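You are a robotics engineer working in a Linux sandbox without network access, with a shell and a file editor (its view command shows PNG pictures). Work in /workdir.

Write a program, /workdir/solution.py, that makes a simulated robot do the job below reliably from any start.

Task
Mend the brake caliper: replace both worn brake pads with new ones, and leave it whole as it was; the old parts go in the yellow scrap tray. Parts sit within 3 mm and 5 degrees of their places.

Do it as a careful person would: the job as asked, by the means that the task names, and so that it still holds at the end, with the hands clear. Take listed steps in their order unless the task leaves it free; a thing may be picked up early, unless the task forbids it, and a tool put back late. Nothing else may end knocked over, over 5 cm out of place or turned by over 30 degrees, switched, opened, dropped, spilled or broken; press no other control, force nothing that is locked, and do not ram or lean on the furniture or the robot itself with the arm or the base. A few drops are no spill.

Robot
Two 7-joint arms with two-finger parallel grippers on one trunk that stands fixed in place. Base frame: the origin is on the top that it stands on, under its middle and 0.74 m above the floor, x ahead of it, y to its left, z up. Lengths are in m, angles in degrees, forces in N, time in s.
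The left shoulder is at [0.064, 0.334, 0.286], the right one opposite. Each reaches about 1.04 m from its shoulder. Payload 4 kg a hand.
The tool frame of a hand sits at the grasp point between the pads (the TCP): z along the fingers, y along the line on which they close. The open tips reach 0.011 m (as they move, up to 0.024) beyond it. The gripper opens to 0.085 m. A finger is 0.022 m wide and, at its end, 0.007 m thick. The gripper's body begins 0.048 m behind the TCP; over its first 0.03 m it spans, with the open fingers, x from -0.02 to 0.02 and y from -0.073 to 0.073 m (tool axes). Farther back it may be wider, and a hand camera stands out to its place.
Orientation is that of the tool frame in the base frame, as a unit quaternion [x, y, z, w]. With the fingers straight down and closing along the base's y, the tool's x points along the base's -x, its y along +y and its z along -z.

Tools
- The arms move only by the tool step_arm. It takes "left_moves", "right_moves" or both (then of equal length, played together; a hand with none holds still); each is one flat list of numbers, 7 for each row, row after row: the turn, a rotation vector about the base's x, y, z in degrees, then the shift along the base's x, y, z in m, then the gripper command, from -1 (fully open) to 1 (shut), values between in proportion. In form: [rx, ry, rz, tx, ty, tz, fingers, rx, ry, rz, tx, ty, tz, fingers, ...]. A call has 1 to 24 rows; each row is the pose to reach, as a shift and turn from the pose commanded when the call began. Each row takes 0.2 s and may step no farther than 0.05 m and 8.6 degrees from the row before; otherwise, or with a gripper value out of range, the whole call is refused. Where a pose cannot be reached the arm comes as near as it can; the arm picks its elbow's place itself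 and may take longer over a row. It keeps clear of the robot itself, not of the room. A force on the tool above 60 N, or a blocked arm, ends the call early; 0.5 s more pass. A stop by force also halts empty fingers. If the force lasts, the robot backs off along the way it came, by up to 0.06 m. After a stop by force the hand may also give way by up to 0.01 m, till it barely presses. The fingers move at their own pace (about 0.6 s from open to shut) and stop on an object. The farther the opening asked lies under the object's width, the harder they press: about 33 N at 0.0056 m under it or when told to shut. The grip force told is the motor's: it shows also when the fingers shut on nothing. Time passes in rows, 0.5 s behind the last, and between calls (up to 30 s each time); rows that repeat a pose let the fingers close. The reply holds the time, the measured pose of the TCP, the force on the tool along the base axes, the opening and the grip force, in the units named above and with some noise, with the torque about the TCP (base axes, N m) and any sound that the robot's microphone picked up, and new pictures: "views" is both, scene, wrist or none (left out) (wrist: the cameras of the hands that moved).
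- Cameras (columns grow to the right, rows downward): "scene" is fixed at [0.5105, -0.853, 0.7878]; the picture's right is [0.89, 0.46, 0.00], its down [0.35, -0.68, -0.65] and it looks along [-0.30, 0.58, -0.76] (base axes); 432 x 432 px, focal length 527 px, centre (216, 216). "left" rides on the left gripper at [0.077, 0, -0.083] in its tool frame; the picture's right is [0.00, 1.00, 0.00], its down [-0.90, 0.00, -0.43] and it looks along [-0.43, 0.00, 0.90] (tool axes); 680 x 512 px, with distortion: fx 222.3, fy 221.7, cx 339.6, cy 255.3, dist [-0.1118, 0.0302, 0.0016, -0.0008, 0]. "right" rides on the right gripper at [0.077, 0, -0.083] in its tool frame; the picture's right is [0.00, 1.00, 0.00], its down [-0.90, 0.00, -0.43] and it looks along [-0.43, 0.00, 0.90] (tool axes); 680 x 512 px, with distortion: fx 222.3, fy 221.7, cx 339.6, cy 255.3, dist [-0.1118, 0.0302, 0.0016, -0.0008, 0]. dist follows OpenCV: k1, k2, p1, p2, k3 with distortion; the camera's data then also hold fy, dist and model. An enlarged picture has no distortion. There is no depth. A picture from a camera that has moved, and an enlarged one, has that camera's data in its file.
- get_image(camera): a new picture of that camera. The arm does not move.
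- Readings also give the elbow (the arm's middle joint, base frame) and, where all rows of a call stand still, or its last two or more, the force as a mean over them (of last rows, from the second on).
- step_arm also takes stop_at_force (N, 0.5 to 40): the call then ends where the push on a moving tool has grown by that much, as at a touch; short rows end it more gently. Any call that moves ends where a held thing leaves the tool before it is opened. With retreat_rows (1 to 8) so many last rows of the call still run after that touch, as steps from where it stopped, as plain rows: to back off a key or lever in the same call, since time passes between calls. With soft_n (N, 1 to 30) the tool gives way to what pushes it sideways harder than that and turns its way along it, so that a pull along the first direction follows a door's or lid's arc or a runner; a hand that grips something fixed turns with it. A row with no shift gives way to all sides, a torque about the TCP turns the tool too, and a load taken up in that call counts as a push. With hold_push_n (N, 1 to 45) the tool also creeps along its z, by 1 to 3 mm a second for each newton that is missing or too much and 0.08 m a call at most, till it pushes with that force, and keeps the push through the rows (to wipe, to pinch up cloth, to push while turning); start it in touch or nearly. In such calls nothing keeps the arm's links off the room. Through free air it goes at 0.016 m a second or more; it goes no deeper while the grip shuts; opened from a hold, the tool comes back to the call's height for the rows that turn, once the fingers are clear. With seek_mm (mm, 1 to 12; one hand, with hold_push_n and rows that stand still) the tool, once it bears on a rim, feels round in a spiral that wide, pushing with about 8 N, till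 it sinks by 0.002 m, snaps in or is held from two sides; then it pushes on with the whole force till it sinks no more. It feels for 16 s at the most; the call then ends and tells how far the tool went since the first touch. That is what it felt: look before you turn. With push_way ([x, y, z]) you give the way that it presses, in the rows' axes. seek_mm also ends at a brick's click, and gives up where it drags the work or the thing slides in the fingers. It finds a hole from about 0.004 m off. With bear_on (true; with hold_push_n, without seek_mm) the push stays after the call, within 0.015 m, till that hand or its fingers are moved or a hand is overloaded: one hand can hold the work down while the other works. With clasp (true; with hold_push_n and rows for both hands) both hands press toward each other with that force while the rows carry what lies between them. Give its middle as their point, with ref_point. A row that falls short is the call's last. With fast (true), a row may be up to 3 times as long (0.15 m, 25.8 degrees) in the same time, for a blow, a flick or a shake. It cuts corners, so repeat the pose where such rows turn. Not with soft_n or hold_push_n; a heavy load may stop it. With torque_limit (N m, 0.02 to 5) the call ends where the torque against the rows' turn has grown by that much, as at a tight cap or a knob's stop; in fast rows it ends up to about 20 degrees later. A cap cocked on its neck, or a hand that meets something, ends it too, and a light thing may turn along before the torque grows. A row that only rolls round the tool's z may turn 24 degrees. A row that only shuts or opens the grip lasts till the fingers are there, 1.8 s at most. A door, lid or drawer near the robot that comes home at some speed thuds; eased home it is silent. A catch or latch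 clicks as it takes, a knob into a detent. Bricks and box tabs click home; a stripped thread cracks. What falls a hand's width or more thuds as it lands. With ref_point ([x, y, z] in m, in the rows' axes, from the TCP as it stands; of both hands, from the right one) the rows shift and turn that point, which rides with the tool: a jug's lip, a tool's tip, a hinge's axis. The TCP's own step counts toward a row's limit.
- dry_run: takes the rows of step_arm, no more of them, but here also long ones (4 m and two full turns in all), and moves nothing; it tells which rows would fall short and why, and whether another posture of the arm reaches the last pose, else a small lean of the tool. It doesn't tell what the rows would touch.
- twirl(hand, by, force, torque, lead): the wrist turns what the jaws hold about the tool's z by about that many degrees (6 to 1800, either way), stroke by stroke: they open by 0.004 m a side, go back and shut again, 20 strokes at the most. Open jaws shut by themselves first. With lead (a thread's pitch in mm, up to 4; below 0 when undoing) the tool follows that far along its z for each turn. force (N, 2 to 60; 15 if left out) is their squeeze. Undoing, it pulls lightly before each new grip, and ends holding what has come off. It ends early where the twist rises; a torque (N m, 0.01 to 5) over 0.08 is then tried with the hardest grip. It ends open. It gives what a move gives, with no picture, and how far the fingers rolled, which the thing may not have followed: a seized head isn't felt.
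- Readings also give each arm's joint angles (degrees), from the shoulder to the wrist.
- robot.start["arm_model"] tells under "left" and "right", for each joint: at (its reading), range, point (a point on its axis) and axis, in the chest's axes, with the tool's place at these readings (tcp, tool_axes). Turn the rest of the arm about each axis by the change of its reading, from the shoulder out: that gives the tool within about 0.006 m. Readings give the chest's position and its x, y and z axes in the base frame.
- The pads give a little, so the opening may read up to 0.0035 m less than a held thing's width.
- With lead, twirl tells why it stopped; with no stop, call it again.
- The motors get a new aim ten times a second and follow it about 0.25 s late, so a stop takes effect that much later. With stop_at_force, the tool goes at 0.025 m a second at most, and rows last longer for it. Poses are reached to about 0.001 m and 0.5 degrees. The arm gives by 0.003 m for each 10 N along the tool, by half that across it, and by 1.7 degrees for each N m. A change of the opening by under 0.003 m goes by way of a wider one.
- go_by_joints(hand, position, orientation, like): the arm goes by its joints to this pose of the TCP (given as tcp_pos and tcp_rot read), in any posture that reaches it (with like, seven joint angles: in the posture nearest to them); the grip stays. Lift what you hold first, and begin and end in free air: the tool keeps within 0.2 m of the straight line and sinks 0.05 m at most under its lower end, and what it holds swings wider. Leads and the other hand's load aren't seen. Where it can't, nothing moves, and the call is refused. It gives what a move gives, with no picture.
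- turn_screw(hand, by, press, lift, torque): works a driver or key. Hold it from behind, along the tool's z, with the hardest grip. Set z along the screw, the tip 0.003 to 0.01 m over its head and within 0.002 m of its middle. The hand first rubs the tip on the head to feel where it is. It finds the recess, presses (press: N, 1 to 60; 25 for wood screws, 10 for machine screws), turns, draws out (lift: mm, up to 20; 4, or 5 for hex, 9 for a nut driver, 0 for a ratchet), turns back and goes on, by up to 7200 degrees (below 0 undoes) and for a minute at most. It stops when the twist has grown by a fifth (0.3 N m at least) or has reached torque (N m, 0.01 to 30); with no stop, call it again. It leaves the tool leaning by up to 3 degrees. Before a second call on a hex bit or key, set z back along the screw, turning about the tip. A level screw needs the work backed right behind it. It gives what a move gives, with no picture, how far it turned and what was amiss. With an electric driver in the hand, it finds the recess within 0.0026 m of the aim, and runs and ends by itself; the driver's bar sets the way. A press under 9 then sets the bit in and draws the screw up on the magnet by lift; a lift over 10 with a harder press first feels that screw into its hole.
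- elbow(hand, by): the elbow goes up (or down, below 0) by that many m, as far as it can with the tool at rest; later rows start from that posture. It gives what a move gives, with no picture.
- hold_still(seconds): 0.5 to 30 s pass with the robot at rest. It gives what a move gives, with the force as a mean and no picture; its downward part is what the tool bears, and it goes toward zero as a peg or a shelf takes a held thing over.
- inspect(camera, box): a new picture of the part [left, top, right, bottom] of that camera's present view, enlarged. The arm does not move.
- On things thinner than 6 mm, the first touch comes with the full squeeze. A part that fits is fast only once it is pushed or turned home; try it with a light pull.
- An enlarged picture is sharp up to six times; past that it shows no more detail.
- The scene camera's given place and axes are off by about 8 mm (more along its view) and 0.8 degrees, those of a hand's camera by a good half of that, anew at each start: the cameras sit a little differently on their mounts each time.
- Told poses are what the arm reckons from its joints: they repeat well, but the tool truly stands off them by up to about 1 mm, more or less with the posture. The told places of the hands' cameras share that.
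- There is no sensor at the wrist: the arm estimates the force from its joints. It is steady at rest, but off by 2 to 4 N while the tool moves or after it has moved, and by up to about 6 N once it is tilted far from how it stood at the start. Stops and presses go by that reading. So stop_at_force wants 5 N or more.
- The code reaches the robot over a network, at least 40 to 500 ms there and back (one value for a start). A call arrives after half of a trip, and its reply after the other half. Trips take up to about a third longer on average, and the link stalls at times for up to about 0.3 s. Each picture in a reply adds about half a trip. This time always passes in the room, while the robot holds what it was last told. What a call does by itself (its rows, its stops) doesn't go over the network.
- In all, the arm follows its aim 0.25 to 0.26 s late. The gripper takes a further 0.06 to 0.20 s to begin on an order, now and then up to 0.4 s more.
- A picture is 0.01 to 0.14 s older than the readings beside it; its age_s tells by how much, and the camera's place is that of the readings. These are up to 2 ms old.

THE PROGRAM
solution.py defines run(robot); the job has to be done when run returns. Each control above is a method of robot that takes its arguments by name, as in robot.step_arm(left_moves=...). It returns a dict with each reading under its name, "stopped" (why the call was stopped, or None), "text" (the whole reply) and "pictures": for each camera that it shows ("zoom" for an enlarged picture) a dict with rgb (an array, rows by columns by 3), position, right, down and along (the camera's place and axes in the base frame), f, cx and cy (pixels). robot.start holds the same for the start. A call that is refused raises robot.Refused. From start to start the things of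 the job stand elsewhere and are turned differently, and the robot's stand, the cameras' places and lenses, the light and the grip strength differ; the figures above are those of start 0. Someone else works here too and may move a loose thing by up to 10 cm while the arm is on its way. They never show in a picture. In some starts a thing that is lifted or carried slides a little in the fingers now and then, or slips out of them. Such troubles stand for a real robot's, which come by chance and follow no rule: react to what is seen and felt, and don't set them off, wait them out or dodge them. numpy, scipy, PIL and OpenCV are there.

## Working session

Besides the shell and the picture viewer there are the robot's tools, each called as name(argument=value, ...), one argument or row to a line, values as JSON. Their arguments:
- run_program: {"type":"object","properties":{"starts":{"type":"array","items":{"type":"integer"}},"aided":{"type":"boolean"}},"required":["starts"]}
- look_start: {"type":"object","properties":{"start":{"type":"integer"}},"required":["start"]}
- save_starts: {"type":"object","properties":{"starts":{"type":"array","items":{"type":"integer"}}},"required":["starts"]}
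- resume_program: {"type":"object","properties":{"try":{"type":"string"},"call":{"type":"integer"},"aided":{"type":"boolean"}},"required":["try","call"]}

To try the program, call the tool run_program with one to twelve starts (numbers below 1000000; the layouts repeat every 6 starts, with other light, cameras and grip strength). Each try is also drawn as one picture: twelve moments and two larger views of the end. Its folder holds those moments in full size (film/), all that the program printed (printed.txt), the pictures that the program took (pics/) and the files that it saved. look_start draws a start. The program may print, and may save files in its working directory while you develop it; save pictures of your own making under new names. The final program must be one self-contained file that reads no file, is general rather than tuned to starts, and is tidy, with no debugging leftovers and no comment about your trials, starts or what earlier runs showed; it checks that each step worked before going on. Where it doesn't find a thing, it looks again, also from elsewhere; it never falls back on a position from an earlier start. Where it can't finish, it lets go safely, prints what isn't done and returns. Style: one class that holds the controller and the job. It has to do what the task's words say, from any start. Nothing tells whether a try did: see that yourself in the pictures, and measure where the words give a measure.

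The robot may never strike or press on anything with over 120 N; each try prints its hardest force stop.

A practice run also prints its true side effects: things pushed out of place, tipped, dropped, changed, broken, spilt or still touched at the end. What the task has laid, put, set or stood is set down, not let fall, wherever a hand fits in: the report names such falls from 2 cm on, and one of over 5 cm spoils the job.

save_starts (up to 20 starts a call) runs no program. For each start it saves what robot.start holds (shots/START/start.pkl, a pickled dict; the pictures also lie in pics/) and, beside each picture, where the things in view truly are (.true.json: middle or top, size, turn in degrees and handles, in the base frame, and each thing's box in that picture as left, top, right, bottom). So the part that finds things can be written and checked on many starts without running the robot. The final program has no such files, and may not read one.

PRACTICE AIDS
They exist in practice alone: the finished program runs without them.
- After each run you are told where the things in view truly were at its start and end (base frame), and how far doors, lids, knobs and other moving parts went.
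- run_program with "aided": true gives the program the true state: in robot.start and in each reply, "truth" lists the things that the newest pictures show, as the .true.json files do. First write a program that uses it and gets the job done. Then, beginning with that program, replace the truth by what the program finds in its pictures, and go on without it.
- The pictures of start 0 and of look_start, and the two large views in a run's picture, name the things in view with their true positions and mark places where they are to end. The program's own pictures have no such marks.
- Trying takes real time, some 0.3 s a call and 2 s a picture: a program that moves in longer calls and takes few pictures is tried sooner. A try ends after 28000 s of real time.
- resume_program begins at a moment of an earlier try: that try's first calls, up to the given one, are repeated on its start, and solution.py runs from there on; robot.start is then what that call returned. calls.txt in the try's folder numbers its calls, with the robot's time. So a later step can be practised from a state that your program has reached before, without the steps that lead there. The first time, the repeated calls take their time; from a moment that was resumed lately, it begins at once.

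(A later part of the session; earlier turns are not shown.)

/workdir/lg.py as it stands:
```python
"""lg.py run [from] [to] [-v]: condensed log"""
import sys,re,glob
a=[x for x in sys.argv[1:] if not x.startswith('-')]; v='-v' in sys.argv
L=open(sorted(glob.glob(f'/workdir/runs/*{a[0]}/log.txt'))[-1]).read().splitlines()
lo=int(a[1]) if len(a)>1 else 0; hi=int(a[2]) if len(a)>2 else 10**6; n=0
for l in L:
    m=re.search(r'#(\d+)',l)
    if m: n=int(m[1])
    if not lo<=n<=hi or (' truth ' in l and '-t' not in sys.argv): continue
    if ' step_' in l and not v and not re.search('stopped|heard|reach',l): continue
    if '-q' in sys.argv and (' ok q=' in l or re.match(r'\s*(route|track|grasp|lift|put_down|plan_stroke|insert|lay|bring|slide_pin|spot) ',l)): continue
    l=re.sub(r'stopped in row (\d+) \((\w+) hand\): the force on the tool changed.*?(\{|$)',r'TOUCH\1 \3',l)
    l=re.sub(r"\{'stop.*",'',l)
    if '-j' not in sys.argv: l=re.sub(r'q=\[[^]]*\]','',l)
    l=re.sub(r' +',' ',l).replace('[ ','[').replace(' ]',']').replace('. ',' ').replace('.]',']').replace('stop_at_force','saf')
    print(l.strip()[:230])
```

resume_program(
  try="025_start108",
  call=223,
  aided=true,
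)

```text
start 108: the program ran to its end; ended at 515 s after 50 calls; force stops 0; side effects: none; picture: runs/027_start108/film.png
truly, at the start (base frame, m): brake caliper middle [0.228, -0.302, 0.056], turned 95.0 degrees; new brake pad middle [0.249, -0.606, 0.039], turned 80.0 degrees; new brake pad middle [0.16, -0.592, 0.039], turned 80.0 degrees; pad pin middle [0.241, -0.322, 0.098], turned 95.0 degrees; pad pin middle [0.237, -0.28, 0.098], turned 95.0 degrees; dust cover middle [0.228, -0.302, 0.116], turned 95.0 degrees; yellow scrap tray top [0.233, -0.022, 0.004], turned 57.0 degrees; brake pad board middle [0.197, -0.598, 0.016], turned 80.0 degrees; yellow scrap tray middle [0.233, -0.022, 0.02], turned 57.0 degrees
truly, at the end (base frame, m): brake caliper middle [0.228, -0.302, 0.056], turned 95.0 degrees; new brake pad middle [0.235, -0.301, 0.09], turned -84.0 degrees; new brake pad middle [0.222, -0.302, 0.09], turned 95.0 degrees; pad pin middle [0.281, -0.317, 0.096], turned 96.0 degrees; pad pin middle [0.277, -0.276, 0.096], turned 95.0 degrees; dust cover middle [0.121, -0.158, 0.01], turned 150.0 degrees; worn brake pad middle [0.264, -0.042, 0.007], turned 56.0 degrees; worn brake pad middle [0.202, -0.002, 0.007], turned 57.0 degrees; yellow scrap tray top [0.233, -0.022, 0.004], turned 57.0 degrees; yellow scrap tray middle [0.233, -0.022, 0.02], turned 57.0 degrees; brake caliper leaflet middle [-0.111, -0.286, 0.133], turned 90.0 degrees; brake pad board middle [0.197, -0.598, 0.016], turned 80.0 degrees
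```

```bash
cd /workdir && python3 lg.py 027_start108 223 440 2>/dev/null | grep -v "^route\|^grasp\|^put_down\|refine pad b\|refine cal\|^bring\|hold_0" | cut -c1-170 | head -44
```

```text
=== STEP 4 after call 224: set the new pads in
locate new pad
#227 refine new pad ok q=0.97 cm=0.98 q0=0.97 d=[-0.1 1.7 0.4 1.7 0.4 -1.4] place=[233.1 -421.4 9.1 60.5 82.1 94.8]
-> right w=22 cost=6.0 z=[-46 -8 -88] to pad board [-0 35 9] up [0 0 100] z [-86 14 -50] cpu 0
#231 refine new pad ok q=0.98 cm=0.98 q0=0.98 d=[-1 0.1 2.2 -0.8 0.2 0.1] place=[235.4 -421.3 9.1 60 81.5 95.4]
#233 refine new pad ok q=0.98 cm=0.97 q0=0.98 d=[-0 -0.4 -0.4 -0.1 -0 -0.1] place=[235.1 -421.5 8.8 59.9 81.4 95.3]
lift right new pad
#237 refine new pad ok q=0.97 cm=0.97 q0=0.97 d=[-0.3 0.6 0.1 0.7 0.6 0.2] place=[37.7 -0.7 51 -90.4 -89.5 52.6]
-> right w=22 cost=6.0 held to pad board [-0 35 9] up [0 0 100] z [-87 14 -48] cpu 0
#241 refine new pad ok q=0.94 cm=0.96 q0=0.94 d=[0.3 2.3 -2.9 2.6 -0.2 -0.1] place=[41.3 -0.4 50.4 -88.4 -87.9 54.4]
insert right new pad
#243 refine new pad ok q=0.96 cm=0.96 q0=0.96 d=[0 0.1 -0 -0.3 0 -0.1] place=[41.4 -0.4 50.3 -88.6 -88.2 54.2]
#245 step_10 r t=457.9 p=[187.2 -595.9 68.8] F=[-3.1 0.7 4.4] gap=22.0 saf=8 TOUCH9
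#248 refine new pad ok q=0.97 cm=0.93 q0=0.97 d=[-0.6 -1 0.1 -0.8 0 -0] place=[0.6 36.3 9.1 -0.1 -1.3 179.9]
-> right w=22 cost=0.0 z=[15 -3 -99] to caliper [0 9 60] up [0 0 100] z [-18 -2 -98] cpu 0
#254 refine new pad ok q=0.88 cm=0.91 q0=0.88 d=[0.1 1.5 -0.7 2 -0.3 -0.3] place=[0.5 34.8 8.4 0.3 1.8 179.7]
#256 refine new pad ok q=0.88 cm=0.91 q0=0.88 d=[-0 0 0.2 0 0.1 0.1] place=[0.5 34.7 8.6 0.2 1.8 179.8]
lift right new pad
#260 refine new pad ok q=0.90 cm=0.91 q0=0.90 d=[0.2 0.6 0.1 1 -0.1 -0] place=[9.1 -0.2 69.9 122.6 -122.5 -10]
-> right w=22 cost=0.0 held to caliper [0 9 60] up [0 0 100] z [-16 -2 -99] cpu 0
#264 refine new pad ok q=0.95 cm=0.96 q0=0.95 d=[-0.1 1.3 -4.4 1.7 0.1 0] place=[8.4 -0.1 74.4 123.5 -123.4 -8.2]
insert right new pad
#266 refine new pad ok q=0.97 cm=0.97 q0=0.97 d=[0 -0.1 0.2 0.1 0 0] place=[8.5 -0.1 74.2 123.5 -123.5 -8]
#268 refine new pad ok q=0.96 cm=0.97 q0=0.96 d=[-0 -0 0 -0 0 0.1] place=[8.5 -0.1 74.2 123.4 -123.6 -7.9]
#270 step_22 r t=511.4 p=[219.6 -302.5 134.6] F=[1.1 1.7 1.5] gap=22.0 saf=8 TOUCH22
#273 refine new pad ok q=0.89 cm=0.90 q0=0.89 d=[0.2 -0.3 -0.2 -0.1 -0.1 -0] place=[0.2 8.9 59.8 -0.1 -0.1 -0]
=== STEP 5 after call 273: push the pins home
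```

```bash
cd /workdir && ls && ls src && wc -l src/* && cat build.py
```

```text
__pycache__
build.py
dbg.py
devjob.py
devtail.py
ed.py
hook_drop.py
job.py
kin.py
lg.py
mont.py
off.py
pics
runs
shots
sm.py
solution.py
src
st.py
start0
tmp
xlib.py
00_head.py
10_models.py
15_arms.py
20_vision.py
30_kinds.py
40_job.py
   86 src/00_head.py
  141 src/10_models.py
   97 src/15_arms.py
  367 src/20_vision.py
   96 src/30_kinds.py
  773 src/40_job.py
 1560 total
"""build.py [final] [key=value ...]: job.py from src/; solution.py = job.py (+ dev harness unless final)"""
import glob,sys,ast
text='\n\n\n'.join(open(f).read().strip('\n') for f in sorted(glob.glob('/workdir/src/*.py')))+'\n'
def val(v):
    try: return ast.literal_eval(v)
    except Exception: return v
cfg={a.split('=')[0]:val(a.split('=',1)[1]) for a in sys.argv[1:] if '=' in a}
dev=text+'\n\n'+open('/workdir/devtail.py').read().replace('__CFG__',repr(cfg))
open('/workdir/job.py','w').write(text); open('/workdir/devjob.py','w').write(dev)
open('/workdir/solution.py','w').write(text if 'final' in sys.argv else dev)
```

```bash
cd /workdir && cat src/00_head.py src/10_models.py src/15_arms.py
```

```text
"""Replace both brake pads of the caliper.

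The cover is set aside, both pins are drawn back until they rest in the front wall alone, the worn
pads are laid in the scrap tray, the new ones are set in with their linings facing each other, and
pins and cover are pushed home. Every thing is found by fitting a solid model of it to the hand
cameras' pictures, and every move is planned against a model of the arms and the bench.

Lengths are in metres and angles in degrees unless a name or a note says otherwise. A pose is a
4 x 4 matrix in the base frame.
"""
from contextlib import contextmanager
from functools import lru_cache
from itertools import chain, islice, product
from types import SimpleNamespace as Record

import cv2
import numpy as np
from scipy import ndimage
from scipy.optimize import least_squares
from scipy.spatial import ConvexHull
from scipy.spatial.transform import Rotation

MM = 0.001
HANDS = ("left", "right")
UP = np.array([0.0, 0.0, 1.0])


# ---------------------------------------------------------------------------------------- poses

def shift(x=0.0, y=0.0, z=0.0):
    pose = np.eye(4)
    pose[:3, 3] = x, y, z
    return pose


def turn(axis, degrees):
    i, j = {"x": (1, 2), "y": (2, 0), "z": (0, 1)}[axis]
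    cos, sin = np.cos(np.radians(degrees)), np.sin(np.radians(degrees))
    pose = np.eye(4)
    pose[i, i], pose[i, j], pose[j, i], pose[j, j] = cos, -sin, sin, cos
    return pose


def twist(values):
    """The pose for a shift and a rotation vector, six numbers in all."""
    pose = shift(*values[:3])
    pose[:3, :3] = cv2.Rodrigues(np.radians(values[3:6]))[0]
    return pose


def invert(pose):
    inverse = np.eye(4)
    inverse[:3, :3] = pose[:3, :3].T
    inverse[:3, 3] = -pose[:3, :3].T @ pose[:3, 3]
    return inverse


def apply(pose, points):
    return np.asarray(points, float) @ pose[:3, :3].T + pose[:3, 3]


def difference(start, end):
    """Shift and rotation vector, both in base axes, that lead from one pose to another."""
    rotation = Rotation.from_matrix(end[:3, :3] @ start[:3, :3].T)
    return end[:3, 3] - start[:3, 3], rotation.as_rotvec(degrees=True)


def distance(start, end):
    """How far two poses are apart: a length and an angle."""
    return tuple(float(np.linalg.norm(part)) for part in difference(start, end))


def displaced(pose, offset, rotation=(0.0, 0.0, 0.0)):
    """The pose, shifted and turned about its own origin in base axes."""
    result = twist([0, 0, 0, *rotation]) @ pose
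    result[:3, 3] = pose[:3, 3] + offset
    return result


def raised(pose, height):
    return shift(z=height) @ pose


def between(start, end, share):
    offset, rotation = difference(start, end)
    return displaced(start, share * offset, share * rotation)
# --------------------------------------------------------------------------------- solid models

def solid(colour, corners_mm):
    """A convex solid with its face planes, and its edges with the two faces that meet there."""
    corners = np.array(corners_mm, float) * MM
    hull = ConvexHull(corners)
    normals = hull.equations[:, :3]
    edges, faces = [], []
    for face, k in product(range(len(normals)), range(3)):
        other = hull.neighbors[face, k]
        if other > face and normals[face] @ normals[other] < 0.9999:
            edges.append(corners[np.delete(hull.simplices[face], k)])
            faces.append(normals[[face, other]])
    return Record(colour=colour, corners=corners, edges=np.array(edges), faces=np.array(faces),
                  planes=np.unique(hull.equations.round(7), axis=0))


def block(colour, x, y, z):
    return solid(colour, list(product(x, y, z)))


def rounded(a, b, radius, points=5):
    """Outline of the rectangle over the spans a and b, with so many points on each rounded corner."""
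    return [(a[i] + (2 * i - 1) * radius * (np.cos(t) - 1), b[j] + (2 * j - 1) * radius * (np.sin(t) - 1))
            for i, j, t in product((0, 1), (0, 1), np.linspace(0, np.pi / 2, points))]


def prism(colour, outline_xz, y):
    return solid(colour, [(x, end, z) for (x, z), end in product(outline_xz, y)])


def rod(colour, x, y, z, radius):
    angles = np.radians(np.arange(0, 360, 15))
    return prism(colour, list(zip(x + radius * np.cos(angles), z + radius * np.sin(angles))), y)


def caliper_model():
    """Origin on the bench, x along the slot, pin heads toward -y. Colourless parts only hide others."""
    side = [(x * (1.04 if z < 80 else 1), z) for x, z in rounded((-48.5, 48.5), (56, 106), 10)]
    parts = [block("blue", (-80, 80), (-60, 60), (0, 12.5)),
             prism("red", side, (-30, -12.1)), prism("red", side, (12.1, 30)),
             block("red", (-33.1, 33.1), (-12.1, 12.1), (56, 60)), block(None, (-45, 45), (-14, 20), (12, 56)),
             block(None, (-66, -48), (2, 24), (78, 98)), block(None, (48, 67), (10, 23), (84, 100))]
    for s in (1, -1):
        end = [(x, z) for x, z in side if x * s > 0] + [(33.1 * s, 56), (33.1 * s, 106)]
        parts += [prism("red", end, (-12.1, 12.1)),
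                  rod(None, 0, (30 * s, 37.5 * s), 68, 21), block(None, (-49, 49), (13 * s, 35 * s), (50, 78)),
                  block("red", (33.3 * s, 36.1 * s), (-14.2, 14.2), (106, 111.8)),
                  block("grey", (30.1 * s, 33.1 * s), (-6.5, 6.5), (103, 104.1))]
    return parts


def pad_model(colour, lining):
    """Origin under the middle of the backing plate, tab up, lining toward -y."""
    return [block(colour, (-32.5, 32.5), (-2, 2), (0, 45.3)), block(colour, (-10.9, 10.9), (-2, 2), (45.3, 59.9)),
            block("dark", (-28.1, 28.1), (-2 - lining, -2), (2, 30.6))]


def cover_model():
    """Origin in the middle of its open underside."""
    levels = [(0, 0), (18, 0), (19.4, 0.6), (20, 2)]
    return [solid("dark", [(x, y, z) for z, inset in levels
                           for x, y in rounded((inset - 39.5, 39.5 - inset), (inset - 18, 18 - inset), 2.2 - inset)])]


def walls(colour, outer, inner, z, y=0.0):
    """Four walls round a rectangle, given by half sizes, with its middle at y."""
    return [wall for s in (1, -1) for wall in (
        block(colour, (-outer[0], outer[0]), (y + s * inner[1], y + s * outer[1]), z),
        block(colour, (s * inner[0], s * outer[0]), (y - inner[1], y + inner[1]), z))]


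def finger_reach(gap):
    """How far the fingertips stand beyond the TCP at an opening; the linkage swings them outward."""
    return np.sqrt(0.0575 ** 2 - (gap / 2 - 0.0057) ** 2) - 0.033


def finger_model(gap):
    """Both fingers as they look, in the tool frame."""
    half, tip = gap / 2 / MM, finger_reach(gap) / MM - 1
    face = [(x, z) for x, z in rounded((-10.95, 10.95), (tip - 37.4, tip), 4.7) if z > tip - 10]
    face += [(-10.95, tip - 37.4), (10.95, tip - 37.4)]
    linkage = [(half + 1, tip - 38), (half + 13, tip - 37), (half + 34, tip - 43), (72, -80), (7, -80)]
    parts = [block(None, (-20, 20), (-40, 40), (-80, -47))]
    for s in (1, -1):
        parts += [prism("dark", face, (s * half, s * (half + 1.6))),
                  prism("grey", face, (s * (half + 1.6), s * (half + 6.6))),
                  block(None, (-8, 8), (s * (half + 7), s * (half + 14)), (tip - 40, tip - 5.5)),
                  solid(None, [(x, s * y, z) for x in (-14, 14) for y, z in linkage])]
    return parts


def pin_model():
    """Origin where head and shaft meet, head toward -y. The head's flat ends mirror what is around."""
    return [rod("mirror", 0, (-17, 0), 0, 5.5), rod("gold", 0, (-16.95, -0.05), 0, 5.8), rod("grey", 0, (0, 55), 0, 2.75)]


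def board_model():
    """The board with its two holders for new pads."""
    return [block("pale", (-110, 110), (-140, 140), (8.5, 9)), block(None, (-110, 110), (-140, 140), (0, 8.5)),
            *(wall for y in (-52.3, 37.7) for wall in walls("wood", (37.4, 8.75), (33.45, 4.95), (9, 31), y))]


def tray_model():
    """A floor, and a wall that flares toward the rim."""
    rings = np.array([[(x, y, z) for x, y in rounded((inset - 85, 85 - inset), (inset - 100, 100 - inset), 11 - inset, 3)]
                      for z, inset in ((0, 6), (4, 8.4), (40, 0), (40, 2.7))])
    order = np.argsort(np.arctan2(rings[0, :, 1], rings[0, :, 0]))
    pieces = [rings[:2], *(rings[:, pair] for pair in np.column_stack([order, np.roll(order, 1)]))]
    return [solid("yellow", piece.reshape(-1, 3)) for piece in pieces]


def limb(start, end, radius):
    """A round bar between two points."""
    across = np.linalg.svd([np.subtract(end, start)])[2][1:]
    angles = np.radians(np.arange(0, 360, 22.5))
    ring = 1.01 * radius * np.column_stack([np.cos(angles), np.sin(angles)]) @ across
    return solid(None, np.concatenate([start + ring, end + ring]) / MM)


def corners_of(solids):
    return np.concatenate([part.corners for part in solids])


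def middle_of(solids):
    corners = corners_of(solids)
    return (corners.min(axis=0) + corners.max(axis=0)) / 2


def radius_of(solids):
    return np.linalg.norm(corners_of(solids) - middle_of(solids), axis=1).max()


def resting(solids, attitude, x=0.0, y=0.0, level=0.0):
    """The pose in which a model, turned to an attitude, rests on a level with its middle over (x, y)."""
    middle = apply(attitude, middle_of(solids))
    return shift(x - middle[0], y - middle[1], level - apply(attitude, corners_of(solids))[:, 2].min()) @ attitude


def all_round(attitudes, step):
    return [turn("z", yaw) @ attitude for attitude in attitudes for yaw in range(0, 360, step)]
# ----------------------------------------------------------------------------------------- arms

FULL_GAP, EMPTY_GAP = 0.085, 0.0015
SHOULDERS = {"left": np.array([0.06, 0.33, 0.286]), "right": np.array([0.06, -0.33, 0.286])}
UPPER_ARM, FOREARM, HAND_LENGTH = 0.4208, 0.3144, 0.3095
CAMERA_MOUNT = shift(0.0767, 0, -0.0829) @ turn("y", -25.5) @ turn("z", 90)
TRUNK = [*(limb((x, y, 0), (x, y, height), radius)
           for x, y, _ in SHOULDERS.values() for height, radius in ((0.15, 0.06), (0.336, 0.051))),
         limb((0, 0, 0), (0, 0, 0.1), 0.055), block(None, (-125, 70), (-30, 30), (85, 135)),
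         limb((-0.06, 0, 0.1), (-0.15, 0, 0.8), 0.04)]

# A posture is six angles: those of the arm's joints but the third, which stays at zero so that the
# elbow is upright. They count about the axes z, y, y, z, y, z of the stretched arm.
JOINT_RANGES = np.array([(-140, 140), (-60, 110), (15, 144), (-140, 140), (-114, 114), (-170, 170)])
JOINT_SIGNS = {"left": np.array([-1, 1, 1, 1, 1, 1]), "right": np.array([1, 1, 1, -1, 1, -1])}
EASY_POSTURE = np.array([0, 20, 100, 0, 45, 0])


def posture_for(side, poses, near=EASY_POSTURE):
    """The posture of an arm for each of the tool's poses, with the wrist turned as in the one given."""
    wrist = poses[..., :3, 3] - HAND_LENGTH * poses[..., :3, 2] - SHOULDERS[side]
    x, y, z = np.moveaxis(wrist, -1, 0)
    bend = np.arccos(np.clip((x * x + y * y + z * z - UPPER_ARM ** 2 - FOREARM ** 2) / (2 * UPPER_ARM * FOREARM), -1, 1))
    swing = np.arctan2(y, x)
    pitch = np.arctan2(np.hypot(x, y), z) - np.arctan2(FOREARM * np.sin(bend), UPPER_ARM + FOREARM * np.cos(bend))
    forearm = Rotation.from_euler("ZY", np.stack([swing, pitch + bend], axis=-1).reshape(-1, 2))
    rest = forearm.inv().as_matrix().reshape(*np.shape(x), 3, 3) @ poses[..., :3, :3]
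    angles = np.degrees(np.stack([swing, pitch, bend, np.arctan2(rest[..., 1, 2], rest[..., 0, 2]),
                                  np.arccos(np.clip(rest[..., 2, 2], -1, 1)),
                                  np.arctan2(-rest[..., 2, 1], rest[..., 2, 0])], axis=-1))
    both = np.array([angles, angles * [1, 1, 1, 1, -1, 1] + [0, 0, 0, 180, 0, 180]])
    change = (both - near + 180) % 360 - 180
    strain = np.abs(change[..., 3:5]).sum(axis=-1, keepdims=True)
    return near + np.where(strain[0] <= strain[1], change[0], change[1])


def pose_in(side, posture):
    """The tool's pose in a posture."""
    pose = shift(*SHOULDERS[side])
    for axis, angle, length in zip("zyyzyz", posture, (0, UPPER_ARM, FOREARM, 0, HAND_LENGTH, 0)):
        pose = pose @ turn(axis, angle) @ shift(z=length)
    return pose @ turn("z", 180)


def joint_reserve(postures):
    """How far the joint nearest to the end of its range is from it."""
    return np.minimum(postures - JOINT_RANGES[:, 0], JOINT_RANGES[:, 1] - postures).min(axis=-1)


def in_steps(poses, stride, angle=7.2):
    """Evenly spaced poses along the line through the given ones, from after the first to the last."""
    lengths = [max(np.divide(distance(a, b), (stride, angle))) + 1e-9 for a, b in zip(poses, poses[1:])]
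    marks = np.concatenate([[0], np.cumsum(lengths)])
    stops = np.interp(np.linspace(0, marks[-1], int(np.ceil(marks[-1])) + 1), marks, np.arange(len(poses)))
    return [between(poses[int(stop)], poses[int(stop) + 1], stop % 1) for stop in stops[1:-1]] + [poses[-1]]


def balls_in(spans_mm, radius, margin):
    """Rows of (x, y, z, radius) for balls that fill a box and stand out of it by a margin; all given in mm."""
    axes = []
    for span in spans_mm:
        room = max(np.ptp(span) / 2 - radius, 0)
        axes.append(np.mean(span) + np.linspace(-room, room, int(np.ceil(1.3 * room / radius)) + 1))
    return np.array(list(product(*axes, [radius + margin]))) * MM


@lru_cache
def hand_balls(opening, gap):
    """The hand at an opening, with the fingers as long as they are when closed to the gap."""
    half, tip = opening / 2 / MM, finger_reach(gap) / MM
    boxes = [((0, 0), (0, 0), (-320, -75), 38, 8), ((0, 0), (0, 0), (-310, -310), 55, 10),
             ((-62, -39), (-18, 18), (-107, -70), 10, 6), ((50, 86), (-14, 14), (-104, -77), 12, 7),
             ((30, 70), (-48, 48), (-160, -135), 14, 8), ((-20, 20), (-38, 38), (-86, -48), 19, 4)]
    for s in (1, -1):
        boxes += [((-11, 11), (s * half, s * (half + 7)), (tip - 37, tip), 3.5, 0.7),
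                  ((-8, 8), (s * (half + 2), s * (half + 13.5)), (tip - 44, tip - 6), 5.5, 1),
                  ((-14, 14), (s * (half + 4), s * (half + 34)), (tip - 68, tip - 40), 14, 4),
                  ((-18, 18), (s * (half / 4 + 27), s * (half / 4 + 63)), (-96, -48), 18, 4)]
        boxes += [((x, x), (s * y, s * y), (tip - 0.5, tip - 0.5), 0.5, 0.7)
                  for x, y in product((-10.5, 10.5), (half + 0.5, half + 6.5))]
    return np.concatenate([balls_in(box[:3], *box[3:]) for box in boxes])


def gauge(obstacles):
    """A function for the gap that balls leave to the bench and to (solid, pose) pairs, at each of some poses."""
    planes = [part.planes @ invert(pose) for part, pose in obstacles]
    firsts, planes = np.cumsum([0, *map(len, planes[:-1])]), np.concatenate(planes)

    def clearance(balls, poses):
        gaps = []
        for pose in poses:
            centres = apply(pose, balls[:, :3])
            outside = np.maximum.reduceat(centres @ planes[:, :3].T + planes[:, 3], firsts, axis=1).min(axis=1)
            gaps.append((np.minimum(outside, centres[:, 2]) - balls[:, 3]).min())
        return np.array(gaps)

    return clearance
```

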